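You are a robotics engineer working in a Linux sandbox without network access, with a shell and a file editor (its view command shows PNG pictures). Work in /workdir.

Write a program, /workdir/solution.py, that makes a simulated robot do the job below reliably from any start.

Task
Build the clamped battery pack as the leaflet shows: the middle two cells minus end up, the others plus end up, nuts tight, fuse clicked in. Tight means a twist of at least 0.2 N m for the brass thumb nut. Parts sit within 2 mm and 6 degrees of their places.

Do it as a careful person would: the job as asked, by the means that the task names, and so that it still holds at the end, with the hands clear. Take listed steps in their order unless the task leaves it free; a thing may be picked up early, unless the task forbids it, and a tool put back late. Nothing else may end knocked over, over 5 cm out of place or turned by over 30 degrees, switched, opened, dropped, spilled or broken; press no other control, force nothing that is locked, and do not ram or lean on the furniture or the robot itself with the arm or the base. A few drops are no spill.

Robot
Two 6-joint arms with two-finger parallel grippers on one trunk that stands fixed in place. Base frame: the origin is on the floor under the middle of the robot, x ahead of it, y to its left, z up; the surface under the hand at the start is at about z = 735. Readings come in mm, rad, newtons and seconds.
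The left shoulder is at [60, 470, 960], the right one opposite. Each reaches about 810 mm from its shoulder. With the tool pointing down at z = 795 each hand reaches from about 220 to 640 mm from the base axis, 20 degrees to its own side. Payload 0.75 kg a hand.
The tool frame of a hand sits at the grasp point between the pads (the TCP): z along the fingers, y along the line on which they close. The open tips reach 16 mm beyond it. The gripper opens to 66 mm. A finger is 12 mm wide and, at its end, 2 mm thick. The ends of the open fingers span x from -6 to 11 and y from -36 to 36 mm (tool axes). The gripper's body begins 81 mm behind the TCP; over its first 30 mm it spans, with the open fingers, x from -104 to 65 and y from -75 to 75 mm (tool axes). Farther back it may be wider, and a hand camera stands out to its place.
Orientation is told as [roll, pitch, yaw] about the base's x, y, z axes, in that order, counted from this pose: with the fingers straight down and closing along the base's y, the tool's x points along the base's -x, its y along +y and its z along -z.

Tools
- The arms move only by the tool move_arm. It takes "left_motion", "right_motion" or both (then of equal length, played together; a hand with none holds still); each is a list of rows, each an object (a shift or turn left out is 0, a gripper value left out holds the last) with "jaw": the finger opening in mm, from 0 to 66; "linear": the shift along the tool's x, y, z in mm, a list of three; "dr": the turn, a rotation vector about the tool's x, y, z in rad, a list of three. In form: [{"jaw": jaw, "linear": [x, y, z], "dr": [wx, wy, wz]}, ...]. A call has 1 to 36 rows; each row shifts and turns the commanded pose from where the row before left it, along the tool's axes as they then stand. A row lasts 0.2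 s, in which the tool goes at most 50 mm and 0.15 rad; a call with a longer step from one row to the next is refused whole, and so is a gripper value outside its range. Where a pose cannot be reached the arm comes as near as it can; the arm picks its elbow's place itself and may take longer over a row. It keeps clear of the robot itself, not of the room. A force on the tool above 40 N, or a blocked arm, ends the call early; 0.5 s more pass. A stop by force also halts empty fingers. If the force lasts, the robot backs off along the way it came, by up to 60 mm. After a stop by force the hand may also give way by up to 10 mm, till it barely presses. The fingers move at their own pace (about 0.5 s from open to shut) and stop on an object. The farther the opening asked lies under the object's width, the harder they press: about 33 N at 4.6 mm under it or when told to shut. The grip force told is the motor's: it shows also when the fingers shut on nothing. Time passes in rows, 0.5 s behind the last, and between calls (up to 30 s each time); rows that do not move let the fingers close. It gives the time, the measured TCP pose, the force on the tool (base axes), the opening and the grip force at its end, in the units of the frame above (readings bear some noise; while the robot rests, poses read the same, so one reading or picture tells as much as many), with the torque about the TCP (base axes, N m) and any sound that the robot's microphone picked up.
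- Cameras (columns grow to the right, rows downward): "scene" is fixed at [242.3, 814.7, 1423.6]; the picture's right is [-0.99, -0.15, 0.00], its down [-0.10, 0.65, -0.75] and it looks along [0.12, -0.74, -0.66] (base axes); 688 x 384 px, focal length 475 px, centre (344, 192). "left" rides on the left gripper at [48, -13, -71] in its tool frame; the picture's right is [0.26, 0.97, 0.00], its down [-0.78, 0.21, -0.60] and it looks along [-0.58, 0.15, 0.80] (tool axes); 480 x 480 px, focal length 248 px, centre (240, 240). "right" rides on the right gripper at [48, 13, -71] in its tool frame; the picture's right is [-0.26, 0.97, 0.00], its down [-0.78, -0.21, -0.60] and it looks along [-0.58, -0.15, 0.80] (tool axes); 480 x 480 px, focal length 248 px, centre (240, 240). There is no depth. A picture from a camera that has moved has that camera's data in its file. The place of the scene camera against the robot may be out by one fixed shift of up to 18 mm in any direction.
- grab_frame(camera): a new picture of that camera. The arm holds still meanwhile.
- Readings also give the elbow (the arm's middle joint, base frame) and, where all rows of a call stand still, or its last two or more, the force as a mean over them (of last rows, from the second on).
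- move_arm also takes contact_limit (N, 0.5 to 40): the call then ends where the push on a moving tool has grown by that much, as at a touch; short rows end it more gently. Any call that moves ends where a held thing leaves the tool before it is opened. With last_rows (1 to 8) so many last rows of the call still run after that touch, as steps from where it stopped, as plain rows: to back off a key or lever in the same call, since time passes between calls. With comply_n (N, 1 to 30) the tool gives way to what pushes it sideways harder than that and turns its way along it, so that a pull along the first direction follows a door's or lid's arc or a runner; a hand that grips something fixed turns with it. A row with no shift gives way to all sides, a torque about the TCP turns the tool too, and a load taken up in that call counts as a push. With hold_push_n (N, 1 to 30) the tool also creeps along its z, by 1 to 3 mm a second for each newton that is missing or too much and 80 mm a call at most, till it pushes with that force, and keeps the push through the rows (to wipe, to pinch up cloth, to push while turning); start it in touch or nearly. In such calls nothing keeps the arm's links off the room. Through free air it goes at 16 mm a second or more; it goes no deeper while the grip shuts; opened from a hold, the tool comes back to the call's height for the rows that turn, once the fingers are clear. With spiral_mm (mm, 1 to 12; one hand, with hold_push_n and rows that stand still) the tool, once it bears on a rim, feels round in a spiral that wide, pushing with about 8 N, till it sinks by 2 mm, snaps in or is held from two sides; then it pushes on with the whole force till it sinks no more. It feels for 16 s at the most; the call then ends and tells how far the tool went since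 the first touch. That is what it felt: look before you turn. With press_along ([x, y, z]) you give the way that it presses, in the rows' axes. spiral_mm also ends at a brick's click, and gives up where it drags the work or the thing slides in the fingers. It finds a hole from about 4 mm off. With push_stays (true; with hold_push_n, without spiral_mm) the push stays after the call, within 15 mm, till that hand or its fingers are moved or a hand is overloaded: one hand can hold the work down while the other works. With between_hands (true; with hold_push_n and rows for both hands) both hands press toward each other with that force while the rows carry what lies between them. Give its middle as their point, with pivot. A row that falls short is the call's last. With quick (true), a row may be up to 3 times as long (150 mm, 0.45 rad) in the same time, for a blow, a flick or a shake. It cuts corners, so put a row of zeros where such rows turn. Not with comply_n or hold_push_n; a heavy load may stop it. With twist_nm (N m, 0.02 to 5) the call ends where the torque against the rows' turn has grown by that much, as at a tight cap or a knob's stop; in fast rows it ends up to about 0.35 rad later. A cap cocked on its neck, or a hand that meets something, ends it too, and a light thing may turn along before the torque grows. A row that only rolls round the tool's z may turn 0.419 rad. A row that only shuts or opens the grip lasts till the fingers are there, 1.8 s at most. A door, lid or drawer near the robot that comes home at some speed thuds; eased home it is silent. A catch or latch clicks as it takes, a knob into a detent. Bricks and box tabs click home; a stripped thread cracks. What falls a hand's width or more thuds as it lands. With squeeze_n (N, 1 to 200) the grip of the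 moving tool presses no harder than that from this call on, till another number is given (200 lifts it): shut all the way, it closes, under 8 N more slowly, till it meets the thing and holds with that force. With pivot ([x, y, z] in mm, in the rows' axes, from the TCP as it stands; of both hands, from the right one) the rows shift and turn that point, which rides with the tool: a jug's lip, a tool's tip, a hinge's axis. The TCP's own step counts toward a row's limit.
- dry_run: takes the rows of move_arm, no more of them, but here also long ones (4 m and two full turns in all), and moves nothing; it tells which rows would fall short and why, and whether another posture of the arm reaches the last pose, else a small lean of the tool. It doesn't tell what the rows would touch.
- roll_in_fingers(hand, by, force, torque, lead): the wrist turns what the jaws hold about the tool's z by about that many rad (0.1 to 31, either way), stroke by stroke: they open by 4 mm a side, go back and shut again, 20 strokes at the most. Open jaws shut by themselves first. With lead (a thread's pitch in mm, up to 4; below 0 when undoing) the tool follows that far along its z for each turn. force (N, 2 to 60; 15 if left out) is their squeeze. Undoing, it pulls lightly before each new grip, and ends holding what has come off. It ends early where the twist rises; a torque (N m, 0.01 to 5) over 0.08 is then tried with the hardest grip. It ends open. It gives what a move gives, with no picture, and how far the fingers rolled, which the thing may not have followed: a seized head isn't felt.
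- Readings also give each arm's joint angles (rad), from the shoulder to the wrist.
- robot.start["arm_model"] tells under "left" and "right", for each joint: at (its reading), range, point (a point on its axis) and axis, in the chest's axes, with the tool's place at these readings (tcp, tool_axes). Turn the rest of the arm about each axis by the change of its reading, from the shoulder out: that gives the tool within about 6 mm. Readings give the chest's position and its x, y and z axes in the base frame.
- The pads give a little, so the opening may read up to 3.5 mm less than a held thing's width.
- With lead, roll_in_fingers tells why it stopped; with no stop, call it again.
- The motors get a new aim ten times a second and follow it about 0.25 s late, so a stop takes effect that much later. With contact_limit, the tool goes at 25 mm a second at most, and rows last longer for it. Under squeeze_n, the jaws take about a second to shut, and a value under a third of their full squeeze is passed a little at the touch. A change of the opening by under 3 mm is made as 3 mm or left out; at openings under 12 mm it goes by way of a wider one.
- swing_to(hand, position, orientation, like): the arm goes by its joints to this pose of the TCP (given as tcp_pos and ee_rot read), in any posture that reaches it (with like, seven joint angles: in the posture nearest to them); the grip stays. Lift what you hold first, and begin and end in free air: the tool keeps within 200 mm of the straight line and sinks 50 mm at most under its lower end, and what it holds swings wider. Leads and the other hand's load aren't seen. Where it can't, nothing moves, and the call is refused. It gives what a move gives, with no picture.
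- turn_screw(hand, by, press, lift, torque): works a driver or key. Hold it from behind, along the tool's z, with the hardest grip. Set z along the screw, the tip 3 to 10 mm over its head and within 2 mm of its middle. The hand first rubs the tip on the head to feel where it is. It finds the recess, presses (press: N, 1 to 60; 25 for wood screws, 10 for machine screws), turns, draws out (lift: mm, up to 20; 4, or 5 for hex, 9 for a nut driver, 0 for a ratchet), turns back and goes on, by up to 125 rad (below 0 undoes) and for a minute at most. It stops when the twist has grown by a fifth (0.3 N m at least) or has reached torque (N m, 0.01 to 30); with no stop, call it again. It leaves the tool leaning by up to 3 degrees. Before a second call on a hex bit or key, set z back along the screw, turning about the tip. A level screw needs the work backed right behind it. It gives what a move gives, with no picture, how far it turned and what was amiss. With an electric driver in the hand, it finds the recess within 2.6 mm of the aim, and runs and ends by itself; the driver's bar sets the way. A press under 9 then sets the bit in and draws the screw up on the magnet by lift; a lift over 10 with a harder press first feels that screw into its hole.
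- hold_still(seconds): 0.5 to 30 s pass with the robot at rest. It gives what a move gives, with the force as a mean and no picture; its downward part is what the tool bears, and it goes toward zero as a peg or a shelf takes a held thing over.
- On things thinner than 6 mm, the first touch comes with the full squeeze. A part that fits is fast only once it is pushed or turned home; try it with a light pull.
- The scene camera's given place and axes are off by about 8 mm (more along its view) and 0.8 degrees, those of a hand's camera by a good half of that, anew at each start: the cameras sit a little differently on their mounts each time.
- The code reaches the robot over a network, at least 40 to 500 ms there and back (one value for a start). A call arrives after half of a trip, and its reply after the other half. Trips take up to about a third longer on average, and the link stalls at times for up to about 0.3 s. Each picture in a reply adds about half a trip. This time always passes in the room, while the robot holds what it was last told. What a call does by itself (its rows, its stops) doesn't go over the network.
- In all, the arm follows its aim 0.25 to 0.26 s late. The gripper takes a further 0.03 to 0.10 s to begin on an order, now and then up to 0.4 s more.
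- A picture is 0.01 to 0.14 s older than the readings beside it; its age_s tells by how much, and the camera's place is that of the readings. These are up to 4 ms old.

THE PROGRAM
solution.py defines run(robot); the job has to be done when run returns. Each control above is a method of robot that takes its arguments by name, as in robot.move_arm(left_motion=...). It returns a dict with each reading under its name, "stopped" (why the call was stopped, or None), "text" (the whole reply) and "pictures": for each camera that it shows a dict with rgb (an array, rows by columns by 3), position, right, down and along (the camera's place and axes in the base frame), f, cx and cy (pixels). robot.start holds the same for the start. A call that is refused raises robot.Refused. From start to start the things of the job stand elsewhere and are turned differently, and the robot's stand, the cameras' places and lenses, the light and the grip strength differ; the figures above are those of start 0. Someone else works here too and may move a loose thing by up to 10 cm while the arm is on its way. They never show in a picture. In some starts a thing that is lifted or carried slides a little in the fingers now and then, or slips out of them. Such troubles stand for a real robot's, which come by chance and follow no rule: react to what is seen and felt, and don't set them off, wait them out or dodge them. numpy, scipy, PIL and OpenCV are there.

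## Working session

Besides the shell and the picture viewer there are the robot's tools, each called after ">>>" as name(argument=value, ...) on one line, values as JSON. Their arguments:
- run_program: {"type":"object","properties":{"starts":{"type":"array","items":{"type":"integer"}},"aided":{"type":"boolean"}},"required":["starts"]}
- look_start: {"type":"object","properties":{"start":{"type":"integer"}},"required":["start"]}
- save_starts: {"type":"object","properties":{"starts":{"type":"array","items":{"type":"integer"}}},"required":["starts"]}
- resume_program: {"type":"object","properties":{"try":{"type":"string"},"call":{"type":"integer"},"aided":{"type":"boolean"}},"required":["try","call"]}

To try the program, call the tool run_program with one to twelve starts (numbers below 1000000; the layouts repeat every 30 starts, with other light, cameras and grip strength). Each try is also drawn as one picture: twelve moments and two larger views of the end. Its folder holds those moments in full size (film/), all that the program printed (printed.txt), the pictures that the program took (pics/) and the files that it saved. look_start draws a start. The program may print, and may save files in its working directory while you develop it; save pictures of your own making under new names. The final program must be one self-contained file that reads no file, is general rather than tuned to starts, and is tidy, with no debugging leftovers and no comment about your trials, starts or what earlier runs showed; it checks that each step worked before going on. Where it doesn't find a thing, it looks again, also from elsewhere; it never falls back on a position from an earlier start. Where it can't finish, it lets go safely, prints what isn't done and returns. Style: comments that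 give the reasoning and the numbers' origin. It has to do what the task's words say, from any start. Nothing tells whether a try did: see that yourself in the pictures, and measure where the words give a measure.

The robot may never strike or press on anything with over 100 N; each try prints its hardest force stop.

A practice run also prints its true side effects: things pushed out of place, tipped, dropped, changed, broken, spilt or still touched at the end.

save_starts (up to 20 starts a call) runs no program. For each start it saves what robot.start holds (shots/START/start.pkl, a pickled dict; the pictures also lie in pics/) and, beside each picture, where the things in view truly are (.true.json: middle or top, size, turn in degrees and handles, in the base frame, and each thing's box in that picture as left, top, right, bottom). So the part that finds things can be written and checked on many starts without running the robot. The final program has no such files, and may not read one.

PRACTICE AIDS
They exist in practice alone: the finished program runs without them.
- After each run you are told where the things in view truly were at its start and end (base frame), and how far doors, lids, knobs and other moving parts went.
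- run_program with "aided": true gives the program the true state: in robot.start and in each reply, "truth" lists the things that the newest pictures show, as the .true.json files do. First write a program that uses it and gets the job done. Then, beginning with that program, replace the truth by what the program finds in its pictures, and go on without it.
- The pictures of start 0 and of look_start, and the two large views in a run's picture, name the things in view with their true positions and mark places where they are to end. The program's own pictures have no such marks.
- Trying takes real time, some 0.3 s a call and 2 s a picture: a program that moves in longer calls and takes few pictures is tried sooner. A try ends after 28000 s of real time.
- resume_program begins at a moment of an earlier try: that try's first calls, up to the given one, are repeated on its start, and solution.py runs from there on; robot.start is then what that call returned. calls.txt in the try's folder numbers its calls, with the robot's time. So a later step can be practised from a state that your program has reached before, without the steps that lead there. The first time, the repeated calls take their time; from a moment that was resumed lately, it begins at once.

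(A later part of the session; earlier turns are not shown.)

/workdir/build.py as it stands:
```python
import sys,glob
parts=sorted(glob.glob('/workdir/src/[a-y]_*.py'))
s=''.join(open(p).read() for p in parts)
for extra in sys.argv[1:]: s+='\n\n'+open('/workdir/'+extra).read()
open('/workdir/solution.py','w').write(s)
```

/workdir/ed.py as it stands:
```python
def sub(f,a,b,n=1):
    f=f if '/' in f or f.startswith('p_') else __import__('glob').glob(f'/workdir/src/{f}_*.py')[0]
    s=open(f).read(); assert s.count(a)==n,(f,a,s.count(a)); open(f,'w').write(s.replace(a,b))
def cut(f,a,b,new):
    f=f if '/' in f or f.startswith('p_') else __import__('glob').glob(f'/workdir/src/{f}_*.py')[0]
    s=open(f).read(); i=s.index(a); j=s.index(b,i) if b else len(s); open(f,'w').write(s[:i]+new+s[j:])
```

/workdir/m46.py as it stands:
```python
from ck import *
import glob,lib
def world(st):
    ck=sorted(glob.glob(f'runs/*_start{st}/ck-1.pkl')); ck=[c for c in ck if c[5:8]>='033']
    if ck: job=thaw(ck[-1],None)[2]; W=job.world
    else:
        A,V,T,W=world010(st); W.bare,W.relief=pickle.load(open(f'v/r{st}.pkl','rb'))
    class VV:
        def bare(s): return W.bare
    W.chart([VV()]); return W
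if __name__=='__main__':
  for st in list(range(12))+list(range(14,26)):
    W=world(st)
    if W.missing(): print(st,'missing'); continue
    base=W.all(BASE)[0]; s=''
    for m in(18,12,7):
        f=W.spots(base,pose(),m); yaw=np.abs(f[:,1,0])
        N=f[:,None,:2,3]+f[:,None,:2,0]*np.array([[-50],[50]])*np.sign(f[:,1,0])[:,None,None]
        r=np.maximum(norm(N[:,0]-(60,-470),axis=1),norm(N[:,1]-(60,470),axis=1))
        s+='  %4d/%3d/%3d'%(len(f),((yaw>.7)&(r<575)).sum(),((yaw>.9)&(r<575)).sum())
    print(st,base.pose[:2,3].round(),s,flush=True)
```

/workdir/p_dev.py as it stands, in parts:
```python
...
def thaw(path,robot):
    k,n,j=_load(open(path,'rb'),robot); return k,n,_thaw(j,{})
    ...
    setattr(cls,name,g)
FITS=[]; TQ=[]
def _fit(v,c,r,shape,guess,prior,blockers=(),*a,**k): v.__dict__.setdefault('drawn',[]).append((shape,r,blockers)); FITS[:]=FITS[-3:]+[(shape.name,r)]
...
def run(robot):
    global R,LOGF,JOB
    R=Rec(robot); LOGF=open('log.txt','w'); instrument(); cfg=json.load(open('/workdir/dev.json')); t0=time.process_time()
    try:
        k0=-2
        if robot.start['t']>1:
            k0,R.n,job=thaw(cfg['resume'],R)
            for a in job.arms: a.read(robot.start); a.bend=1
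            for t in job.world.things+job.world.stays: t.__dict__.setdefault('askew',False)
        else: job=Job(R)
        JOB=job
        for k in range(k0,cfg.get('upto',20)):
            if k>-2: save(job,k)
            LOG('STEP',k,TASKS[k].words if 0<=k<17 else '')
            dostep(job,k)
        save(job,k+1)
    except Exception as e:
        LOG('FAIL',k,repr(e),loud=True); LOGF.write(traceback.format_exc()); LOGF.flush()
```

```bash
cd /workdir; cat src/e_*.py src/b_*.py
```

```text
# ---------------------------------------------------------------------------
# What is on the bench.
# ---------------------------------------------------------------------------
class Thing:
    def __init__(self, shape, at):
        self.shape, self.pose = shape, at
        self.fits = []           # the sightings since it was last touched
        self.grip = None         # its pose in the hand frame, while it is held
        self.seat = None         # its pose in the pack, once it is built in
        self.askew = False       # it has fallen with an edge on something else, so its pose is only roughly this
        self.handled = False     # once it has been held, there is no more doubt which way round it is

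    @property
    def middle(self):
        return carry(self.pose, self.shape.middle)

    @property
    def skin(self):
        return carry(self.pose, self.shape.skin)

    @property
    def underside(self):
        """How high over the bench its lowest point is."""
        return self.skin[:, 2].min() - TABLE

    def footprint(self):
        """The part of the MAP under it."""
        corners = (self.skin[:, 1::-1] - MAP[0, 0, ::-1]) / MAP_PITCH
        return cv2.fillConvexPoly(np.zeros(MAP.shape[:2], 'u1'), cv2.convexHull(corners.round().astype('i4')), 1) > 0


def distance_to(region):
    """For each cell of the MAP, how far off the nearest cell of a region is."""
    return cv2.distanceTransform((~region).astype('u1'), cv2.DIST_L2, 5) * MAP_PITCH


def levelled(at, like):
    """A measured pose, with the height and tilt of the pose that it is known to resemble."""
    return pose((*at[:2, 3], like[2, 3]), rot(Z * yaw_of(at @ inv(like))) @ like[:3, :3])


class World:
    """The parts that have been found, and the lie of the bench round them."""

    def __init__(self, arms):
        self.arms, self.things = arms, []
        self.stays = []                              # things, each with its sightings at one place
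        self.bare = np.zeros(MAP.shape[:2], bool)    # where there is nothing but the bench and loose parts
        self.relief = np.zeros((0, 3))               # points on top of whatever else there is
        self.last_seen = {}                          # for each shape, where one of them went missing

    def all(self, shape):
        return [thing for thing in self.things if thing.shape is shape]

    def others(self, but):
        """All things but this one.  The pack stands for all that is built into it."""
        return [thing for thing in self.things if thing is not but and (thing.seat is None or not but or but.shape is not PACK)]

    def missing(self):
        return [shape for shape, count in COUNTS.items() if len(self.all(shape)) < count]

    def touch(self, thing):
        """The thing may be moved from now on, so later sightings do not go with the earlier ones."""
        if thing in self.stays:
            stay = self.stays[self.stays.index(thing)] = Thing(thing.shape, thing.pose)
            stay.fits, thing.fits = thing.fits, []

    def calibrate(self):
        if any(stay.fits for stay in self.stays):
            calibrate(self.arms, [stay for stay in self.stays if stay.fits])

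    def blockers(self, but, at):
        """What may hide a thing at this pose: the other things near it, and the block or stand that it is in."""
        near = [(thing.shape, thing.pose) for thing in self.others(but) if norm(thing.middle[:2] - at[:2, 3]) < 150]
        if but.shape is CELL and abs(carry(at, CELL.middle)[2] - TABLE - BLOCK_FLOOR - CELL.middle[2]) < 2:
            near.append((WELL, flat(*at[:2, 3], TABLE)))
        if but.shape is FUSE and at[2, 2] > 0.9 and abs(at[2, 3] - TABLE - FUSE_STAND) < 2:
            near.append((STAND, at))
        return near

    def sight(self, view, thing, span, sink=1.0, lean=0.005):
        return view.sight(thing.shape, thing.pose, span, sink, lean, self.blockers(thing, thing.pose))

    def find_bearings(self, views):
        """Calibrate roughly on the four big parts, which can be told even from a camera that is 6 degrees out."""
        stays = []
        for stance in STANCES[:len(SLABS)]:
            fits = {view: best_of(view.sight(stance.shape, at @ rest, 10, sink=10, lean=0.05)
                                  for at in view.candidates(stance, [])[:3] for rest in stance.rests) for view in views}
            fits = {view: fit for view, fit in fits.items() if good(fit, 0.85, 0.6)}
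            if fits:
                first = best_of(fits.values()).pose
                stays.append(Thing(stance.shape, flat(*first[:2, 3], TABLE, yaw_of(first))))
                for view, fit in fits.items():
                    if stance.shape.ends == 2 and fit.pose[:3, 0] @ first[:3, 0] < 0:
                        fit = view.fit(stance.shape, fit.place @ EITHER_WAY[1], spread(5, 0.05))
                    stays[-1].fits.append(fit)
        if stays:
            calibrate(self.arms, stays)
        return stays

    def discover(self, shape, views, usual=True):
        """Add the things of this shape that the pictures show, the most convincing first."""
        trials = []
        for stance in STANCES:
            for view in views if stance.shape is shape and stance.usual == usual else ():
                for at in view.candidates(stance, self.things):
                    if any(stance is other and norm(at[:2, 3] - spot) < 6 for _, other, spot, _ in trials):
                        continue
                    fits = {self.sight(view, Thing(shape, at @ rest), 6): rest for rest in stance.rests}
                    fit = best_of(fits)
                    if good(fit, 0.72, 0.3):
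                        thing = Thing(shape, levelled(fit.pose, at @ fits[fit]))
                        at = thing.pose @ inv(fits[fit])
                        self.orient(thing, views)
                        trials.append((self.weigh(thing, stance, at, views), stance, at[:2, 3], thing))
        before = len(self.things)
        for weight, _, _, thing in sorted(trials, key=lambda trial: -trial[0]):
            if weight > 0.25 and shape in self.missing() and not self.overlaps(thing):
                self.things.append(thing)
                self.stays.append(thing)
        if len(self.things) > before and shape in self.missing():       # the new ones explain what they hide
            self.discover(shape, views, usual)

    def review(self, views):
        """Forget the loose things that these pictures should show and do not, and add those that are missing."""
        for thing in [thing for thing in self.things if thing.seat is None and thing.grip is None]:
            fits = [self.sight(view, thing, 5) for view in views if view.faces(thing.middle)]
            fits = [fit for fit in fits if good(fit, 0, 0.6)]
            if fits and not any(good(fit, 0.6) for fit in fits):
                self.forget(thing)
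        for usual in (True, False):
            for shape in self.missing():
                self.discover(shape, views, usual)
        self.chart(views)

    def forget(self, thing):
        self.touch(thing)
        self.things = [other for other in self.things if other is not thing]
        self.last_seen[thing.shape] = thing.middle

    def weigh(self, thing, stance, at, views):
        """The evidence for a thing.  A true part has its edges and colours in every picture that shows its place."""
        total = 0
        for view in views:
            fit = self.sight(view, thing, 3) if view.faces(thing.middle) else None
            if fit and fit.shown > 0.3:
                likeness = view.likeness(stance, fit.pose @ inv(thing.pose) @ at) / fit.shown ** 0.5
                total += fit.shown * (2 * (fit.share - 0.8) + max(likeness - 0.45, -0.35))      # glare spoils colours
                if good(fit):
                    thing.fits.append(fit)
        return total

    def overlaps(self, thing):
        inner = distance_to(~thing.footprint()) > 3
        return any((inner & other.footprint()).any() for other in self.things if other.grip is None)

    def orient(self, thing, views):
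        """Some parts look much the same when turned.  Tells whether the pictures speak for the turned pose, and takes it."""
        if thing.handled or thing.shape not in LOOKALIKE:
            return False
        turned, votes = thing.pose @ LOOKALIKE[thing.shape], 0
        blockers = self.blockers(thing, thing.pose)
        for view in views:
            fits = [view.sight(thing.shape, at, 3, blockers=blockers) for at in (thing.pose, turned) if view.faces(thing.middle)]
            if fits and all(good(fit, 0.5, 0.3) for fit in fits):
                votes += (view.polarity(fits[0].pose, blockers) if thing.shape is CELL
                          else fits[0].shown * (fits[0].merit - fits[1].merit))
        if votes < 0:
            thing.pose, thing.fits = turned, []
        return votes < 0

    def chart(self, views):
        """Map the bare bench.  All else is taken to rise from its edge as steeply as the leaflet, 4 in 1."""
        self.bare |= np.any([view.bare() for view in views], 0)
        # The leaflet stands at the back, and the tallest of the other things are bottles of 88 mm.
        tallest = np.select([MAP[..., 0] < 250, MAP[..., 0] < 600], [0.0, 90.0], 300.0)
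        for thing in self.things:
            near = distance_to(thing.footprint())
            if thing.underside < 2:
                self.bare |= near < 12               # its shadow, and the bench that it hides
            elif thing.seat is None and thing.grip is None:
                self.bare &= near > 8
                tallest[near < 30] = RACK / 2 if thing.shape in PLATES else BLOCK_TOP      # the rails are under the plates
        self.bare = cv2.morphologyEx(self.bare.astype('u1'), cv2.MORPH_CLOSE, np.ones((5, 5))) > 0       # specks are grain
        self.relief = np.dstack([MAP, np.minimum(4 * distance_to(self.bare) - 16, tallest)])[::4, ::4].reshape(-1, 3)
        self.relief = self.relief[self.relief[:, 2] > 0] + Z * TABLE

    def solids(self, but):
        """Points on all things but this one."""
        return np.vstack([thing.skin for thing in self.others(but)] + [np.zeros((0, 3))])

    def spots(self, thing, rest, margin):
        """Poses in which a thing could be set down, resting so, with this much bare bench round it."""
        taken = np.any([~self.bare] + [other.footprint() for other in self.others(thing)], 0)
        free = distance_to(taken | (MAP[..., 0] < 245))
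        any_way = thing.shape.ends == 0 and abs(rest[2, 2]) > 0.5
        x, y, yaw = grid(np.arange(265, 560, 12), np.arange(-220, 400, 12), [0] if any_way else np.arange(16) * math.pi / 8).T
        spots = pose(np.c_[x, y, 0 * x + TABLE], about(2, yaw)) @ rest
        for point in thing.shape.skin[::len(thing.shape.skin) // 150 + 1]:
            cells = ((spots[:, :2, :3] @ point + spots[:, :2, 3] - MAP[0, 0]) / MAP_PITCH).round().astype(int)
            spots = spots[free[cells[:, 0], cells[:, 1]] > margin]
        return spots


# ---------------------------------------------------------------------------
# Arms.  Link lengths and joint ranges are those of robot.start["arm_model"].
# The "hand" frame has the tool's axes, with its origin midway between the
# very ends of the fingertips, because those are what has to be placed.
# ---------------------------------------------------------------------------
UPPER_ARM, ELBOW_OFFSET, FOREARM, WRIST_TO_TCP = 300.0, 60.0, 300.0, 199.8
LINK_TO_TOOL = np.array([[0, 0, 1], [0, 1, 0], [-1, 0, 0.0]])
JOINT_LOW = np.array([-3.0, -1.75, 0.36, -1.6, 0.25, -2.85])   # elbow bent, wrist not straight
JOINT_HIGH = np.array([3.0, 1.205, 3.0, 1.6, 2.1, 2.85])
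STIFFNESS = np.array([150, 265, 400, 63, 100, 10.4])         # N m for each rad that a joint trails its command
TCP_TO_HAND = pose((3.3, 0, 15.7))
WIDEST = 66.0
# What the readings leave out, and about how large it is: six joint offsets, the shoulder's
# shift, the roll axis' shift, and the camera's turn about the fingertips.
ERROR_SPREAD = np.array([0.01, 0.02, 0.02, 0.04, 0.04, 0.04, 3, 3, 3, 0.5, 0.5, 0.004, 0.004, 0.004])


def about(axis, angle):
    """Rotations about one coordinate axis, for an array of angles."""
    out = np.zeros(np.shape(angle) + (3, 3))
    i, j = (axis + 1) % 3, (axis + 2) % 3
    out[..., axis, axis] = 1
    out[..., i, i] = out[..., j, j] = np.cos(angle)
    out[..., j, i] = np.sin(angle)
    out[..., i, j] = -np.sin(angle)
    return out


def shoulder(sign):
    return np.array([60.0, 470.0 * sign, 960.0])


def tcp_pose(place, angles):
    return pose(place, Rotation.from_euler('xyz', angles).as_matrix() @ POINT_DOWN)


def forward(joints, sign):
    """TCP poses and elbow places for joint angles (any leading axes)."""
    q = np.moveaxis(joints, -1, 0)
    axes = about(2, -sign * q[0]) @ about(1, q[1])
    elbow = shoulder(sign) + axes @ [ELBOW_OFFSET, 0, UPPER_ARM]
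    axes = axes @ about(1, q[2] - math.pi / 2)
    wrist = elbow + axes[..., 0] * FOREARM
    axes = axes @ about(0, -sign * q[3]) @ about(1, q[4]) @ about(0, -sign * q[5])
    return pose(wrist + axes[..., 0] * WRIST_TO_TCP, axes @ LINK_TO_TOOL), elbow


def inverse(tcp, sign, bend=1):
    """Elbow-up joint angles for TCP poses, with the wrist bent down (1) or up (-1).  Out of reach, the elbow is straight."""
    wrist = tcp[..., :3, 3] - WRIST_TO_TCP * tcp[..., :3, 2] - shoulder(sign)
    bearing = np.arctan2(wrist[..., 1], wrist[..., 0])
    span, upper = norm(wrist, axis=-1), math.hypot(UPPER_ARM, ELBOW_OFFSET)
    kink = math.atan2(ELBOW_OFFSET, UPPER_ARM)
    rise = np.arccos(np.clip((upper ** 2 + span ** 2 - FOREARM ** 2) / (2 * upper * span), -1, 1))
    crook = np.arccos(np.clip((span ** 2 - upper ** 2 - FOREARM ** 2) / (2 * upper * FOREARM), -1, 1))
    lift, fold = np.arccos(wrist[..., 2] / span) - rise - kink, crook + kink
    forearm = about(2, bearing) @ about(1, lift + fold - math.pi / 2)
    rest = np.swapaxes(forearm, -1, -2) @ tcp[..., :3, :3] @ LINK_TO_TOOL.T
    return np.stack([-sign * bearing, lift, fold,
                     -sign * np.arctan2(bend * rest[..., 1, 0], -bend * rest[..., 2, 0]),
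                     bend * np.arccos(np.clip(rest[..., 0, 0], -1, 1)),
                     -sign * np.arctan2(bend * rest[..., 0, 1], bend * rest[..., 0, 2])], -1)


def jacobian(function, values, nudge=1e-6):
    middle = function(values)
    return middle, np.array([function(values + e) - middle for e in np.eye(len(values)) * nudge]).T / nudge


class Trouble(Exception):
    """A step did not go as planned."""


class Arm:
    """One arm: where its hand truly is, and moves that allow for the joints' friction."""

    def __init__(self, robot, side):
        self.robot, self.side, self.sign = robot, side, 1 if side == 'left' else -1
        self.errors = np.zeros(len(ERROR_SPREAD))
        self.mount = None            # the camera's pose in the hand frame
        self.wood = np.zeros(3)      # the bench's colour in that camera
        self.held = None             # the thing in the fingers
        self.clasp = 0.0             # their opening when they took it
        self.command = None          # the TCP pose last commanded, None where that is not known
        self.bend = 1                # the wrist is bent down, but up (-1) while the hand holds the pack down
        self.heard = ''              # the sounds since this was last cleared
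        self.read(robot.start)

    def read(self, reply):
        """Take in a reply.  The rounded joint angles are refined with the TCP and elbow readings."""
        get = lambda name: np.array(reply[f'{self.side}_{name}'], float)
        told = get('joint angles')[[0, 1, 3, 4, 5, 6]]
        tcp = tcp_pose(get('tcp_pos'), get('ee_rot'))

        def misfit(joints):
            at, elbow = forward(joints, self.sign)
            off = unstep(inv(tcp) @ at)
            return np.r_[off[:3] / 0.1, (elbow - get('elbow')) / 0.1, off[3:] / 7e-4, (joints - told) / 7e-4]

        off, slope = jacobian(misfit, told)
        self.joints = told - np.linalg.lstsq(slope, off, rcond=None)[0]
        self.jaw, self.force, self.torque = float(get('gripper_width')), get('ft_force'), get('wrist_torque')
        self.text, self.heard = reply['text'], self.heard + str(reply.get('heard') or '')

    def hand_at(self, joints, errors=None):
        errors = self.errors if errors is None else errors
        tcp = forward(joints + errors[:6], self.sign)[0]
        return pose(errors[6:9]) @ tcp @ pose((*errors[9:11], 0)) @ TCP_TO_HAND

    def camera_at(self, joints, errors):
        return self.hand_at(joints, errors) @ pose(axes=rot(errors[11:])) @ self.mount

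    def joints_for(self, hands):
        tcp = pose(-self.errors[6:9]) @ hands @ inv(pose((*self.errors[9:11], 0)) @ TCP_TO_HAND)
        return inverse(tcp, self.sign, self.bend) - self.errors[:6]

    def reaches(self, hands, margin=0.0):
        joints = self.joints_for(hands) * (1, 1, 1, 1, self.bend, 1)
        return ((joints > JOINT_LOW + margin) & (joints < JOINT_HIGH - margin)).all(-1)

    @property
    def hand(self):
        return self.hand_at(self.joints)

    def lag(self, joints, way):
        """How far each joint rests from its command after moving the given way (-1 to 1).

        Measured in free air: a sag under gravity, and a friction band that at
        the shoulder grows with the wrist's distance from it.
        """
        tcp = forward(joints, self.sign)[0]
        out = norm((tcp[:3, 3] - WRIST_TO_TCP * tcp[:3, 2] - shoulder(self.sign))[:2])
        sag = np.array([0, 0.054 * out - 0.5, 8.5, 0, -0.8, 0])
        band = np.array([2.4, 0.026 * out + 9.5, 9.0, 2.2, 4.5, 3.0])
        return (sag - band * way) / 1000

    def jump(self, joints):
        """Swing to these joint angles, which also makes the commanded pose known."""
        tcp = forward(joints, self.sign)[0]
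        place, turn = tcp[:3, 3].round(1), Rotation.from_matrix(tcp[:3, :3] @ POINT_DOWN).as_euler('xyz').round(3)
        try:
            self.read(self.robot.swing_to(hand=self.side, position=place.tolist(), orientation=turn.tolist(),
                                          like=np.insert(joints, 2, 0).tolist()))
            self.command = tcp_pose(place, turn)
        except self.robot.Refused:       # the reading is then the best guess at it
            self.command = forward(self.joints, self.sign)[0]

    def play(self, commands, jaw=None, **options):
        """Command these joint angles row by row.  Tells whether all rows ran."""
        if self.command is None:
            self.jump(self.joints - self.lag(self.joints, 0))      # this leaves the arm where it is
        rows = []
        for tcp in forward(np.array(commands), self.sign)[0]:
            move = unstep(inv(self.command) @ tcp)
            roll = norm(move[:3]) < 0.2 and norm(move[3:5]) < 3e-4 and abs(move[5]) > 0.1
            for left in range(int(max(norm(move[:3]) / 48, norm(move[3:]) / (0.41 if roll else 0.145))) + 1, 0, -1):   # row limits
                # The robot takes rows to 0.1 mm and 0.1 mrad; summing just those keeps the command exact.
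                move = unstep(inv(self.command) @ tcp) / left
                move = np.r_[move[:3].round(1), move[3:].round(4)] * (np.eye(6)[5] if roll else 1)
                self.command = self.command @ step(move)
                rows.append({'linear': move[:3].tolist(), 'dr': move[3:].tolist()})
        if jaw is not None:
            rows[0]['jaw'] = float(jaw)
        for first in range(0, len(rows), 36):
            reply = self.robot.move_arm(**{f'{self.side}_motion': rows[first:first + 36]}, **options)
            self.read(reply)
            if reply['stopped']:
                self.command = None
                raise Trouble(f'the {self.side} arm {reply["stopped"]}')
            if self.held and not self.holds():
                raise Trouble(f'the {self.held.shape.name} has slipped out of the fingers')
            if 'out of reach' in self.text or 'would meet' in self.text:
                self.command = None
                return False
        return True

    def holds(self):
        """Whether the fingers, which are told to shut, still stand as far apart as when they took their load."""
        return self.held is not None and self.jaw > self.clasp - 3

    def follow(self, path, **options):
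        """Go through these joint angles, each commanded with the lag that its way there brings."""
        path = np.vstack([self.joints, path])
        # Under a milliradian or so a joint does better to stay where it is stuck.
        ways = np.tanh(np.diff(path, axis=0) * min(len(path) - 1, 6) / 1e-3)
        commands = [q - self.lag(q, way) for q, way in zip(path[1:], ways)]
        # A first row takes up most of the friction, or the lighter joints would set off before the shoulder.
        return self.play([path[0] - self.lag(path[0], 0.7 * ways[0])] + commands, **options)

    def straight(self, start, end, pace):
        """Joint angles along a straight move of the hand, by `pace` mm a row."""
        move = unstep(inv(start) @ end)
        count = int(max(norm(move[:3]) / pace, norm(move[3:]) / 0.1)) + 1
        return self.joints_for(np.array([between(start, end, (i + 1) / count) for i in range(count)]))

    def line(self, hand, pace=10.0, **options):
        return self.follow(self.straight(self.hand, hand, pace), **options)

    def land(self, hand, aside, tall, back=Z * 7, tries=4):
        """Come to rest within `aside` mm of a pose sideways and `tall` mm in height.

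        The joints stick about a millimetre off, anew each time, so a poor landing is simply done again.
        """
        aim = hand
        for attempt in range(tries):
            above = pose(back) @ aim
            self.follow(np.vstack([self.straight(self.hand, above, 10), self.straight(above, aim, 4)]))
            off = self.hand[:3, 3] - hand[:3, 3]
            if norm(off[:2]) < aside * (1 + attempt / 8) and abs(off[2]) < tall * (1 + attempt / 8):
                return True
            aim = pose(-np.clip(off, -3, 3) / (attempt + 2)) @ aim       # allow for the mean miss so far
        return False

    def push(self, rest, force, rows=6):
        """Change over to pushing with a force (base axes), where the hand is held up at the joint angles `rest`.

        A command straight ahead would bend the soft arm and drag the work sideways, so each joint is given its own torque.
        """
        give = force @ jacobian(lambda joints: self.hand_at(joints)[:3, 3], rest)[1] / 1000 / STIFFNESS
        command = rest + give - self.lag(rest, np.tanh(give / 0.005))
        start = rest if self.command is None else inverse(self.command, self.sign, self.bend)
        self.play(np.linspace(start, command, rows + 1)[1:])

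    def settle(self):
        """Command every joint to the middle of its friction band, where the jitter of the motors' aim cannot move it."""
        self.push(self.joints, np.zeros(3), 2)

    def roll(self, angle):
        """Roll the wrist alone, clockwise as seen from above, and come to rest."""
        angles = np.r_[np.linspace(0, angle, int(abs(angle) / 0.4) + 2)[1:], angle, angle]
        self.play(inverse(self.command, self.sign) - self.sign * angles[:, None] * np.eye(6)[5])

    def twist(self, angle, push, piece, limit):
        """Push down and roll clockwise, piece by piece, by an angle or till the twist is over a limit twice in a row.

        Gives the angle turned, and whether the limit was reached.
        """
        rest, felt, count = self.joints, [0, 0], math.ceil(angle / piece)
        self.push(rest, -Z * push, 3)
        while len(felt) < count + 2 and min(felt[-2:]) < limit:
            self.roll(angle / count)
            # Fingers that have slid down or aside may rub on something else, and that is no twist of the thing's.
            if norm(np.diff(forward(np.array([rest, self.joints]), self.sign)[0][:, :3, 3], axis=0)) > 6:
                break
            felt.append(self.torque[2])
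        turned = self.sign * (rest - self.joints)[5]
        self.settle()       # else the hand would drop as the fingers open
        return turned, min(felt[-2:]) >= limit

    def grip(self, jaw, **options):
        self.read(self.robot.move_arm(**{f'{self.side}_motion': [{'jaw': float(jaw)}]}, **options))
```

```bash
cd /workdir; cat src/f_*.py; cat m47.py
```

```text
# ---------------------------------------------------------------------------
# Planning: which hand takes a thing, how, and by what way.
# Costs have no unit.  For scale, leaning the hand by 20 degrees costs 1.
# ---------------------------------------------------------------------------
LEANS = np.array([0, 10, 18, 26, 34, 41, 47]) * DEG
STEEP_LEANS = np.r_[LEANS, np.array([54, 70, 90]) * DEG]       # for what may be found lying on its side
PICK_PLAY, PLACE_PLAY = 10.0, 5.0      # how much wider than a thing the fingers are opened
HOVER = 45.0                           # from this far back a thing is looked at before it is taken
RELAY_COST = 7.0                       # of setting a thing down to take it anew
# The rest of the hand in its own frame, as measured in pictures of it: rail, camera, stalk, housing and wrist.
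HAND_BOXES = np.array([[(-31.3, -77, -116), (11.7, 77, -84.7)], [(40, -25, -108), (62, -3, -86)],
                       [(10, -20, -105), (50, 8, -97)], [(-110, -21, -149), (-68, 21, -103)],
                       [(-70, -35, -260), (35, 35, -116)]])
BLADE, KNUCKLE = (np.unique(ConvexHull(corners).equations.round(6), axis=0) for corners in finger_hulls(0)[::2])
HAND_CORNERS = np.vstack([grid(*box.T) for box in HAND_BOXES[[0, 1, 3, 4]]])
TRUNK = 190, 885       # the robot keeps its hands off its trunk's front (x) and top (z); 15 and 30 mm are added


class Grips:
    """The ways to hold a shape.  `hands[i, k]` is the hand's pose in its frame; k runs over its symmetries."""

    def __init__(self, shape, *pinches):
        rows = [row for pinch in pinches for row in pinch]
        turns = {1: 1, 2: 2, 0: 16}[shape.ends]
        symmetries = self.turns = pose(axes=about(2, np.arange(turns) * 2 * math.pi / turns))
        if shape is SLEEVE:
            symmetries = np.vstack([symmetries, symmetries @ pose(Z * 46, rot(X * math.pi))])
        hands, self.widths, self.costs, self.leans = map(np.array, zip(*rows))
        self.hands = symmetries @ hands[:, None]
        # A nut has to be held square to be screwed on, and a frame held by its holes cannot be built in.
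        self.builds = (self.leans == 0) if shape is NUT else self.costs < 2
        if shape in PLATES:      # leaning fingers get only a corner onto 4 mm of copper
            self.costs += 2 * (self.leans / (20 * DEG)) ** 2
            self.builds &= np.abs(self.leans) < 20 * DEG
        if shape is FUSE:        # the camera looks 27 degrees off the fingers; from straight above, no tilt shows
            self.costs += 4 * np.exp(-((self.leans - 27 * DEG) / (18 * DEG)) ** 2)


def pinch(point, width, yaws=(0,), floor=0.0, cost=0.0, past=4.0, leans=LEANS, frame=pose()):
    """Grips that close across y (turned by a yaw) at a point, leaning either way about the line of closing.

    The tips reach `past` the point, but their corners, 4.9 mm to each side, stay above `floor`.
    """
    for yaw, lean in grid(np.array(yaws) * DEG, np.r_[leans, -leans[1:]]):
        hand = pose(point, rot(Z * yaw) @ rot(Y * lean) @ POINT_DOWN) @ pose(Z * past)
        hand[2, 3] = max(hand[2, 3], floor + 4.9 * abs(math.sin(lean)))
        yield frame @ hand, width, cost, lean


def across(width, floor, yaws=(0,), shifts=(0, -9, 9, -26, 26)):
    """Pinches of a flat part's sides; off its middle, it is more apt to tip in the fingers."""
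    return [pinch((x, 0, floor), width, yaws, floor, abs(x) / 20) for x in shifts]


GRIPS = {shape: Grips(shape, *pinches) for shape, pinches in {
    BASE: [pinch((x, 0, 86), 5.8, range(0, 360, 30)) for x in (-ROD_X, ROD_X)],
    # A thing may slide by 9 mm in the fingers, so they reach deep: on the rack, past a plate's underside.
    NARROW: [pinch((0, 0, 0), 46, floor=floor, cost=cost) for floor, cost in ((-3, 0), (0.6, 1.5))],
    WIDE: [pinch((x, 0, 0), 46, floor=floor, cost=cost + abs(x) / 20) for floor, cost in ((-3, 0), (0.6, 1.5)) for x in (0, -8, 8)],
    LOWER: across(56, 1.8) + [pinch((12, 12, 10), 6, (90, 270), cost=2)],
    UPPER: across(56, 1.0, (0, 180)) + [pinch((-12, 12, 5), 7.7, (90, 270), 1.0, cost=2)],
    TERMINAL: across(56, 1.2, (0, 180)) + [pinch((0, 0, 13), 14, (0, 180), 9.5, 0.3),
                                           pinch((0, 0, 13), 34, (90, 270), 9.5, 0.6)],
    PACK: across(56, 74, (0, 180), [0]),       # by the upper frame, which the nuts keep on
    CELL: [pinch((0, 0, z), 18, cost=cost, leans=STEEP_LEANS, frame=frame)
           for z, cost in ((52, 0), (57, 1.9)) for frame in (pose(), END_OVER_END)],
    SLEEVE: [pinch((0, 0, 36), 16, leans=STEEP_LEANS)],
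    # The wrist rolls about the TCP, so that and not the middle of the fingertips goes over the nut's axis.
    NUT: [pinch((-TCP_TO_HAND[0, 3], 0, 7), NUT_WIDTH, floor=3, leans=STEEP_LEANS[:-2])],
    # A fuse that lies flat is taken by its ends, leaning one way, and stood up by leaning the other way.
    # If it lies too far off for that, it is first fetched: leaning over its blades, or by its top and the blades' tips.
    FUSE: [pinch((x, 0, 23), 8.7, cost=abs(x) / 7, leans=STEEP_LEANS) for x in (0, -7, 7)]
    + [pinch((0, 0, z), 28.6, [90], cost=cost, past=past, leans=np.r_[STEEP_LEANS, np.array([108, 124, 135]) * DEG])
       for z, past, cost in ((22, 4, 0.5), (19, 0, 1.5))]
    + [pinch((0, 0, 4), 30, (0, 180), 1.0, 5, frame=pose((0, -4.35, 15), rot(-X * 90 * DEG)))],
}.items()}


def opening(width, play=PICK_PLAY):
    return min(WIDEST, width + play)


def room(arm, hand, jaw, points, blades=True):
    """How far the points are from the hand, at least.  Its bulky parts are taken 3 mm larger."""
    points = carry(inv(hand), points) * (1, arm.sign, 1)      # the right hand mirrors the left
    points = points[(points[:, 2] < 30) & (np.abs(points[:, :2] + (25, 0)) < 115).all(1)]
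    gaps = [np.maximum(low - points, points - high).max(1) - 3 for low, high in HAND_BOXES]
    points[:, 1] = np.abs(points[:, 1]) - jaw / 2
    gaps += [(points @ piece[:, :3].T + piece[:, 3]).max(1) for piece in (KNUCKLE, BLADE)[:1 + blades]]
    return np.min(gaps, initial=30.0)


def strain(arm, hands, bent=0.75):
    """Cost of the arm's posture for hand poses; infinite where it cannot be had, or not held over the bench.

    With the elbow bent less than `bent`, or the shoulder near the end of its range, the arm lands less surely.
    """
    _, lift, elbow, forearm, _, roll = np.moveaxis(arm.joints_for(hands), -1, 0)
    lean = np.arccos(np.clip(-hands[..., 2, 2], -1, 1))
    cost = (lean / (20 * DEG)) ** 2 / 2 + (np.maximum(bent - elbow, 0) / 0.3) ** 2 + forearm ** 2 / 2 + roll ** 2 / 20
    cost += (np.maximum(lift - 1.1, 0) / 0.06) ** 2
    x, z = (hands[..., k, :].astype('f4') @ np.c_[HAND_CORNERS * (1, arm.sign, 1), np.ones(len(HAND_CORNERS))].T.astype('f4')
            for k in (0, 2))
    clear = (z > np.where(x < TRUNK[0], TRUNK[1], TABLE + 8)).all(-1) & (hands[..., 2, 3] - 4.9 * np.sin(lean) > TABLE + 0.3)
    level = np.abs(hands[..., 2, 1]) < 0.1       # both fingertips at one height
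    return np.where(arm.reaches(hands, 0.015) & clear & level & (lean < 68 * DEG), cost, np.inf)


def ease(arm, shape, at, rise=None):
    """Cost of the posture for every grip of a thing at a pose (or at many).

    With a `rise` the pose is its seat, and the arm has to reach so far above that, too.
    """
    hands = at[..., None, None, :, :] @ GRIPS[shape].hands
    if rise is None:
        return strain(arm, hands)
    return np.where(arm.reaches(pose(Z * rise) @ hands) & GRIPS[shape].builds[:, None], strain(arm, hands, 1.0), np.inf)


class Move:
    """A plan: the arm, its hand's pose in the thing's frame, and the thing's first and last pose in the fingers."""

    def __init__(self, cost, arm=None, grip=None, width=None, start=None, end=None):
        self.cost, self.arm, self.grip, self.width, self.start, self.end = cost, arm, grip, width, start, end


class Station:
    """A pose at which a thing is taken or let go, and what each way to hold it there costs."""

    def __init__(self, world, thing, at, rise=None):
        self.shape, self.pose, self.play = thing.shape, at, PICK_PLAY if rise is None else PLACE_PLAY
        self.postures = {arm: ease(arm, thing.shape, at, rise) for arm in world.arms}
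        self.around = [points[norm(points[:, :2] - at[:2, 3], axis=1) < 260] for points in (world.solids(thing), world.relief)]
        self.best_turn = functools.cache(self.best_turn)

    def best_turn(self, arm, row):
        """Cost and hand pose of the best among the turns of one grip, by posture and room."""
        grips, postures = GRIPS[self.shape], self.postures[arm][row]
        jaw, best = opening(grips.widths[row], self.play), (np.inf, None)
        for turn in np.argsort(postures):
            if postures[turn] >= best[0]:
                break
            grip = grips.hands[row, turn]
            hand = self.pose @ grip
            gap, doubt = (room(arm, hand, jaw, points[points[:, 2] > hand[2, 3] + 1]) for points in self.around)
            gap = min(gap, room(arm, grip, jaw, self.shape.skin, blades=False) + 4)
            # A light part may be brushed by a fingertip.  The relief is a guess, so it forbids nothing.
            cost = postures[turn] + 6 * math.exp(-gap / 3) + 4 * math.exp(-doubt / 12) if gap > -2 else np.inf
            best = min(best, (cost, grip), key=lambda pair: pair[0])
        return best


def plan_move(start, end):
    """The best way to take a thing from one station to another in one go.  Its cost is infinite if there is none."""
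    grips, best = GRIPS[start.shape], Move(np.inf)
    for arm in start.postures:
        bounds = start.postures[arm].min(1) + end.postures[arm].min(1) + grips.costs
        for row in np.argsort(bounds):
            if bounds[row] >= best.cost:
                break
            (first, grip), (second, last_grip) = start.best_turn(arm, row), end.best_turn(arm, row)
            if first + second + grips.costs[row] < best.cost:
                best = Move(first + second + grips.costs[row], arm, grip, grips.widths[row], start.pose,
                            end.pose @ last_grip @ inv(grip))
    return best


def rests_on_bench(shape):
    return [rest for stance in STANCES for rest in stance.rests
            if stance.shape is shape and carry(rest, shape.skin)[:, 2].min() < 1]


def relay_spots(world, thing):
    """Free spots for a thing, what it costs to have it stand near tall things there, and each arm's postures."""
    spots = np.vstack([world.spots(thing, rest, 16) for rest in rests_on_bench(thing.shape)])
    most = 300000 // GRIPS[thing.shape].hands[..., 0, 0].size       # for the sake of time
    spots = spots[np.linspace(0, len(spots) - 1, min(len(spots), most, 700)).astype(int)]
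    tall = np.vstack([world.solids(thing), world.relief])
    tall = tall[tall[:, 2] > TABLE + 40][::5, :2]
    crowding = np.array([6 * np.exp(-norm(tall - spot[:2, 3], axis=1).min() / 40) for spot in spots])
    return spots, crowding, {arm: np.vstack([ease(arm, thing.shape, some).min(-1) for some in np.array_split(spots, 10)])
                             for arm in world.arms}


def plan_relay(world, thing, start, end, spots, crowding, postures):
    """The best way to a free spot from which the thing can be built in."""
    grips, best = GRIPS[thing.shape], Move(np.inf)
    costs = RELAY_COST + crowding + norm(spots[:, :2, 3] - start.pose[:2, 3], axis=1) / 400
    for station in (start, end):
        rows = {arm: [station.best_turn(arm, row)[0] for row in range(len(grips.costs))] for arm in world.arms}
        costs += np.min([(postures[arm] + rows[arm] + grips.costs).min(-1) for arm in world.arms], 0)
    for tried, k in enumerate(np.argsort(costs)[:160:4]):
        if costs[k] + tried / 3 >= best.cost:
            break
        spot = Station(world, thing, spots[k])
        move = plan_move(start, spot)
        move.cost += plan_move(spot, end).cost + RELAY_COST
        best = min(best, move, key=lambda move: move.cost)
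    return best


def drawn_in(arm, hand, least=0.0):
    """The hand pose moved toward its shoulder by so much, and further till it can be reached."""
    inward = np.append(unit((shoulder(arm.sign) - hand[:3, 3])[:2]), 0)
    hands = pose(np.arange(least, 250, 5)[:, None] * inward) @ hand
    return hands[arm.reaches(hands).argmax()]


def sweep(joints):
    """Rows of joint angles through these waypoints, easing in and out of each."""
    rows = []
    for a, b in zip(joints, joints[1:]):
        # At the fastest, 0.13 rad a row, and 0.075 rad (about 40 mm) for the three joints that carry the hand.
        count = int(np.max(np.abs(b - a) / np.repeat([0.075, 0.13], 3)) * math.pi / 2) + 2
        if np.abs(b - a).max() > 1e-3:
            rows += list(a + (b - a) * (1 - np.cos(np.linspace(0, math.pi, count + 1)[1:, None])) / 2)
    return np.array(rows or joints[-1:])


def route(world, arm, goal):
    """Rows of joint angles to a hand pose: up, across with room to spare, and down."""
    points = np.vstack([world.solids(arm.held)[::2], world.relief])
    load = carry(arm.held.grip, np.vstack(arm.held.shape.hulls)) if arm.held else np.zeros((1, 3))
    low, high = load.min(0), load.max(0)
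    best = np.inf, None
    for rise, pull in grid(np.arange(0, 200, 20), [0, 50, 110]):
        cost = rise / 40 + pull / 50
        if cost >= best[0]:
            continue
        level = min(arm.hand[2, 3], goal[2, 3]) + rise
        first, last = (pose(Z * max(0, level - end[2, 3])) @ end for end in (arm.hand, goal))
        ways = arm.joints_for(np.array([drawn_in(arm, first), drawn_in(arm, first, pull),
                                        drawn_in(arm, last, pull), drawn_in(arm, last)]))
        for hand in arm.hand_at(sweep(ways)[::2]):
            near = points[norm(points[:, :2] - hand[:2, 3], axis=1) < 240]
            seen = carry(inv(hand), near)
            gap = min(room(arm, hand, max(arm.jaw, 20), near), carry(hand, load)[:, 2].min() - TABLE - BLOCK_TOP,
                      np.maximum(low - seen, seen - high).max(1).min(initial=30))
            cost += max(0, 24 - gap) ** 2 / 40      # in motion the hand strays by 10 mm and more
        if cost < best[0]:
            best = cost, ways
    first, last = arm.hand_at(best[1][[0, -1]])
    return np.vstack([arm.straight(arm.hand, first, 20), sweep(best[1]), arm.straight(last, goal, 20)])


def plan_task(world, pack, task):
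    """A thing for a task, a move for it, and whether that ends in the pack or on the way there.  No thing if there is none."""
    seat, rise = pack @ pose(Z * task.drop) @ task.seat, task.gate + 30
    loose = [thing for thing in world.all(task.shape) if thing.seat is None]
    on_pack = [thing for thing in loose if np.abs(carry(inv(pack), thing.middle)[:2] / (62, 29)).max() < 1]
    things = on_pack or [thing for thing in loose if task.takes(thing)] or loose
    things.sort(key=lambda thing: norm(thing.middle - seat[:3, 3]))
    end = Station(world, things[0], seat, rise)
    spots, best = functools.cache(lambda thing: relay_spots(world, thing)), (None, Move(np.inf), False)
    # Where no hand gets square to a thing, the fingers come askew and turn it as they close.
    for skew, cost in ((0, 0), (10, 5), (-10, 5), (20, 12), (-20, 12)):
        starts = functools.cache(lambda thing: Station(
            world, thing, pose(thing.middle, rot(Z * skew * DEG)) @ pose(-thing.middle) @ thing.pose))
        for final in (True, False):
            for rank, thing in enumerate(things):
                if best[1].cost > cost + (1 if final else RELAY_COST + 3 + 6 * rank):
                    move = plan_move(starts(thing), end) if final else plan_relay(world, thing, starts(thing), end, *spots(thing))
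                    move.cost += cost
                    best = min(best, (thing, move, final), key=lambda option: option[1].cost)
    return best


def awkwardness(sites):
    """How ill poses of the pack suit two hands at once: each has to get over one nut, from its own side.  Up to 1 will do.

    Worked out from the links' lengths: the nuts within 570 mm of the shoulders, the pack within 32 degrees of crosswise.
    """
    along = sites[..., :2, 0] * np.sign(sites[..., 1:2, 0])
    far = np.max([norm(sites[..., :2, 3] + sign * ROD_X * along - shoulder(sign)[:2], axis=-1) for sign in (1, -1)], 0)
    return np.maximum((far - 470) / 100, np.abs(along[..., 0]) / math.sin(32 * DEG) + (along[..., 1] == 0) * 2)


def plan_shift(world, pack):
    """The move that brings the stacked pack to where both hands can work on its nuts."""
    best, start = Move(np.inf), Station(world, pack, pack.pose)
    for margin, cost in ((18, 0), (12, 2), (7, 6)):
        spots = world.spots(pack, pose(), margin)
        # Well in from the bench's front edge, and by a short way.
        costs = cost + 4 * awkwardness(spots) ** 2 + np.exp((310 - spots[:, 0, 3]) / 20) + norm(
            (spots - pack.pose)[:, :2, [0, 3]] * (60, 1), axis=(1, 2)) / 80
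        for k in np.argsort(costs)[:30]:
            if costs[k] < best.cost:
                move = plan_move(start, Station(world, pack, spots[k]))
                move.cost += costs[k]
                best = min(best, move, key=lambda move: move.cost)
    return best


def rehearse(world, site, tasks):
    """What the tasks would cost with the base at this pose, as the growing pack gets in the way."""
    world, total = copy.copy(world), 0
    world.things = [copy.copy(thing) for thing in world.things]
    world.all(BASE)[0].pose = site
    for task in tasks:
        thing, move, _ = plan_task(world, site, task)
        total += min(move.cost, 100)
        if thing:
            thing.pose, thing.seat = site @ task.seat, task.seat
    return total


def plan_site(world, base, tasks):
    """The move that brings the base to where the job is easiest, or None if it does best where it is."""
    spots, extras, loose = base.pose[None], [0], list(world.things)
    for margin, cost in ((18, 0), (12, 3), (7, 8)):
        free = world.spots(base, pose(), margin)
        stretch = sum(norm(free[:, :2, 3] - shoulder(arm.sign)[:2], axis=1) ** 4 for arm in world.arms)
        free = free[np.argsort(stretch)[:270:3]]
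        spots, extras = np.vstack([spots, free]), np.r_[extras, np.full(len(free), RELAY_COST + cost)]
    extras = extras + RELAY_COST * (awkwardness(spots) > 1)       # from there the pack would have to be shifted later
    costs = extras.copy()       # by reach alone, which ranks the spots that are worth rehearsing
    for task in tasks:
        thing = next((thing for thing in loose if task.takes(thing)), None)
        if thing:
            loose.remove(thing)
            direct = relayed = np.inf
            for arm in world.arms:
                onward = ease(arm, task.shape, spots @ task.seat, task.rise).min(-1) + GRIPS[task.shape].costs
                direct = np.minimum(direct, (onward + ease(arm, task.shape, thing.pose).min(-1)).min(-1))
                relayed = np.minimum(relayed, onward.min(-1) + RELAY_COST + 2)
            costs += np.minimum(direct, relayed)
    best, tried, start = Move(np.inf), [], Station(world, base, base.pose)
    for k in np.argsort(costs):
        if costs[k] + 20 + 6 * len(tried) >= best.cost or len(tried) == 8:       # clearances add 20 at the least
            break
        if all(norm((spots[k] - other)[:2, [0, 3]] * (60, 1)) > 35 for other in tried):       # not much like one before
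            move = plan_move(start, Station(world, base, spots[k])) if k else Move(0)
            if move.cost < np.inf:
                tried.append(spots[k])
                move.cost += extras[k] + rehearse(world, spots[k], tasks)
                best = min(best, move, key=lambda move: move.cost)
    return best if best.arm else None
from m46 import *
for st in list(range(12))+list(range(14,26)):
    W=world(st)
    if W.missing(): continue
    for a in W.arms: a.bend=1
    W.things=[t for t in W.things if t.shape is FUSE]
    out=''
    for site in (flat(457,104,TABLE,1.2),flat(330,10,TABLE,0.1)):
        p=Thing(PACK,site); t0=time.time(); m=plan_shift(W,p)
        if not m.arm: out+=' NONE'; continue
        out+=f"  {m.end[:2,3].round()} {yaw_of(m.end)/DEG:.0f} awk{awkwardness(m.end):.2f} c{m.cost:.1f} {m.arm.side[0]}{angle_between((site@m.grip)[:3,2],-Z)/DEG:.0f} {time.time()-t0:.0f}s"
        N=[carry(m.end,(e,0,91)) for e in(-50,50)]; N.sort(key=lambda n:-n[1])
        for arm,n,o in zip(W.arms,N,N[::-1]):
            arm.bend=-1
            hands=np.array([looking(*(n+Z*18.5),yaw,66) for yaw in range(0,360,5)])
            gaps=np.array([norm((carry(h,HAND_CORNERS*(1,arm.sign,1))-o)[:,:2],axis=1).min() for h in hands])
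            c=strain(arm,hands)+(np.maximum(150-gaps,0)/6)**2; k=c.argmin(); out+=' g%d q5 %.1f'%(gaps[k]-112,arm.joints_for(hands[k])[4]); arm.bend=1
    print(st,out,flush=True)
```

```bash
cd /workdir; export OMP_NUM_THREADS=1 OPENBLAS_NUM_THREADS=1; grep -n "STEP 17" runs/034_start2*/log.txt; echo '{"resume":"/workdir/runs/034_start20/ck17.pkl"}' > dev.json; python3 build.py p_dev.py; python3 -c "import solution"; sed -n 615,622p runs/034_start20/calls.txt | cut -c1-150
```

```text
runs/034_start20/log.txt:470: 620   1219 STEP 17 
runs/034_start21/log.txt:558: 759   1307 STEP 17 
runs/034_start22/log.txt:500: 644   1272 STEP 17 
runs/034_start23/log.txt:570: 727   1400 STEP 17 
615 1212.6 s move_arm
616 1214.1 s move_arm
617 1215.2 s move_arm
618 1216.4 s move_arm
619 1218.9 s move_arm
620 1219.1 s grab_frame
621 1220.2 s swing_to
622 1225.2 s move_arm
```

```bash
cd /workdir; export OMP_NUM_THREADS=1 OPENBLAS_NUM_THREADS=1; python3 - <<'E'
from ed import *
sub('p_dev.py',"thaw(cfg['resume'],R)","thaw(cfg['resume'].replace('NN',os.getcwd().split('start')[-1].split('_')[0]),R)")
E
echo '{"resume":"/workdir/runs/034_startNN/ck17.pkl"}' > dev.json; python3 build.py p_dev.py; ls runs | tail -22
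```

```text
028_start6
029_start6
030_start6
031_start0
032_start0
032_start1
032_start3
032_start4
032_start7
032_start8
033_start14
033_start15
033_start16
033_start17
033_start18
033_start19
034_start20
034_start21
034_start22
034_start23
034_start24
034_start25
```

>>> resume_program(try="034_start20", call=620, aided=true)

```text
start 20: the program ran to its end; ended at 1226 s after 3 calls; force stops 0; side effects: none; picture: runs/035_start20/film.png
truly, at the start (base frame, mm): pack base middle [381.0, 89.0, 786.0], turned 153.0 degrees; narrow copper plate middle [374.0, 371.0, 749.0], turned -104.0 degrees; wide copper plate middle [362.0, 323.0, 749.0], turned -104.0 degrees; wide copper plate middle [346.0, 256.0, 749.0], turned -104.0 degrees; narrow copper plate middle [333.0, 204.0, 749.0], turned -104.0 degrees; lower cell frame middle [476.0, 285.0, 741.0], turned -82.0 degrees; pack cell middle [335.0, -57.0, 771.0], turned -74.0 degrees; pack cell middle [387.0, -86.0, 771.0], turned -74.0 degrees; pack cell middle [358.0, -137.0, 771.0], turned -74.0 degrees; pack cell middle [376.0, -45.0, 771.0], turned -74.0 degrees; pack cell middle [347.0, -97.0, 771.0], turned -74.0 degrees; pack cell middle [399.0, -126.0, 771.0], turned -74.0 degrees; spacer sleeve middle [543.0, 4.0, 758.0], turned 124.0 degrees; spacer sleeve middle [500.0, -101.0, 758.0], turned -101.0 degrees; upper cell frame middle [606.0, 278.0, 740.0], turned -84.0 degrees; terminal plate middle [580.0, 105.0, 744.0], turned -89.0 degrees
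truly, at the end (base frame, mm): pack base middle [338.0, 65.0, 786.0], turned 90.0 degrees; lower cell frame middle [339.0, 65.0, 755.0], turned -90.0 degrees; pack cell middle [326.0, 89.0, 781.0], turned -75.0 degrees; spacer sleeve middle [339.0, 115.0, 784.0], turned 82.0 degrees; spacer sleeve middle [338.0, 15.0, 784.0], turned -40.0 degrees; upper cell frame middle [339.0, 64.0, 811.0], turned 90.0 degrees; terminal plate middle [339.0, 65.0, 827.0], turned 90.0 degrees; brass thumb nut middle [338.0, 15.0, 839.0], turned 14.0 degrees; brass thumb nut middle [338.0, 115.0, 838.0], turned 74.0 degrees; yellow fuse middle [657.0, -140.0, 739.0], turned -86.0 degrees; cell block middle [367.0, -91.0, 746.0], turned -74.0 degrees; blue shipping box inner wall middle [351.0, -555.0, 736.0], turned to -0.0 degrees (shut 90.0, open 0.0); blue shipping box left front ear middle [404.0, -439.0, 736.0], turned to -0.0 degrees (shut 90.0, open 0.0); blue shipping box wall top middle [378.0, -555.0, 736.0], turned to -0.0 degrees (shut 90.0, open 0.0); blue shipping box front wall middle [406.0, -555.0, 736.0], turned to -0.0 degrees (shut 90.0, open 0.0); plate rest middle [353.0, 284.0, 741.0], turned -14.0 degrees
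truly, parts that move: blue shipping box inner wall turns from 90 (shut) to 0 (open) degrees: -0 at the start, -0 to -0 on the way, -0 at the end; blue shipping box left front ear turns from 90 (shut) to 0 (open) degrees: -0 at the start, -0 to -0 on the way, -0 at the end; blue shipping box wall top turns from 90 (shut) to 0 (open) degrees: -0 at the start, -0 to -0 on the way, -0 at the end; blue shipping box front wall turns from 90 (shut) to 0 (open) degrees: -0 at the start, -0 to -0 on the way, -0 at the end
623 FAIL 17 IndexError('list index out of range')
calls 623 cpu 0 ['132596'] 4080364
```

```bash
cd /workdir; cat runs/035_start20/log.txt
```

```text
 620      0 STEP 17 
 623   1226 FAIL 17 IndexError('list index out of range')
Traceback (most recent call last):
  File "solution.py", line 2280, in run
    dostep(job,k)
    ~~~~~~^^^^^^^
  File "solution.py", line 2264, in dostep
    if k==17: job.clamp(); LOG('TIGHT',job.tight,loud=not job.tight)
              ~~~~~~~~~^^
  File "solution.py", line 2139, in clamp
    action(*arguments)
    ~~~~~~^^^^^^^^^^^^
  File "solution.py", line 2072, in run_down
    self.stroke(arm, nut, min(angle, STROKE), 10, STROKE, TWIST)
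    ~~~~~~~~~~~^^^^^^^^^^^^^^^^^^^^^^^^^^^^^^^^^^^^^^^^^^^^^^^^^
  File "solution.py", line 2230, in g
    r=f(s,*a,**k)
  File "solution.py", line 2053, in stroke
    if not self.sight_pack(self.look(arm), False, 6):
           ~~~~~~~~~~~~~~~^^^^^^^^^^^^^^^^^^^^^^^^^^
  File "solution.py", line 2231, in g
    if after: after(s,c,r,*a,**k)
              ~~~~~^^^^^^^^^^^^^^
  File "solution.py", line 2246, in <lambda>
    wrapm(Job,'sight_pack',lambda s,*a,**k:s.pack,lambda s,c,r,*a,**k:LOG('  pack',r,fs(-2),fs(),six(inv(c)@s.pack)))
                                                                                     ~~^^^^
  File "solution.py", line 2236, in fs
    def fs(k=-1): n,f=FITS[k]; return f'{n[:4]}:'+('%.2f/%.2f'%(f.share,f.shown) if f else 'None')
                      ~~~~^^^
IndexError: list index out of range
```

```bash
cd /workdir; export OMP_NUM_THREADS=1 OPENBLAS_NUM_THREADS=1; python3 - <<'E'
from ed import *
sub('p_dev.py',"FITS=[]; TQ=[]","FITS=[('none',None)]*3; TQ=[]")
E
python3 build.py p_dev.py
```

```text
(no output)
```

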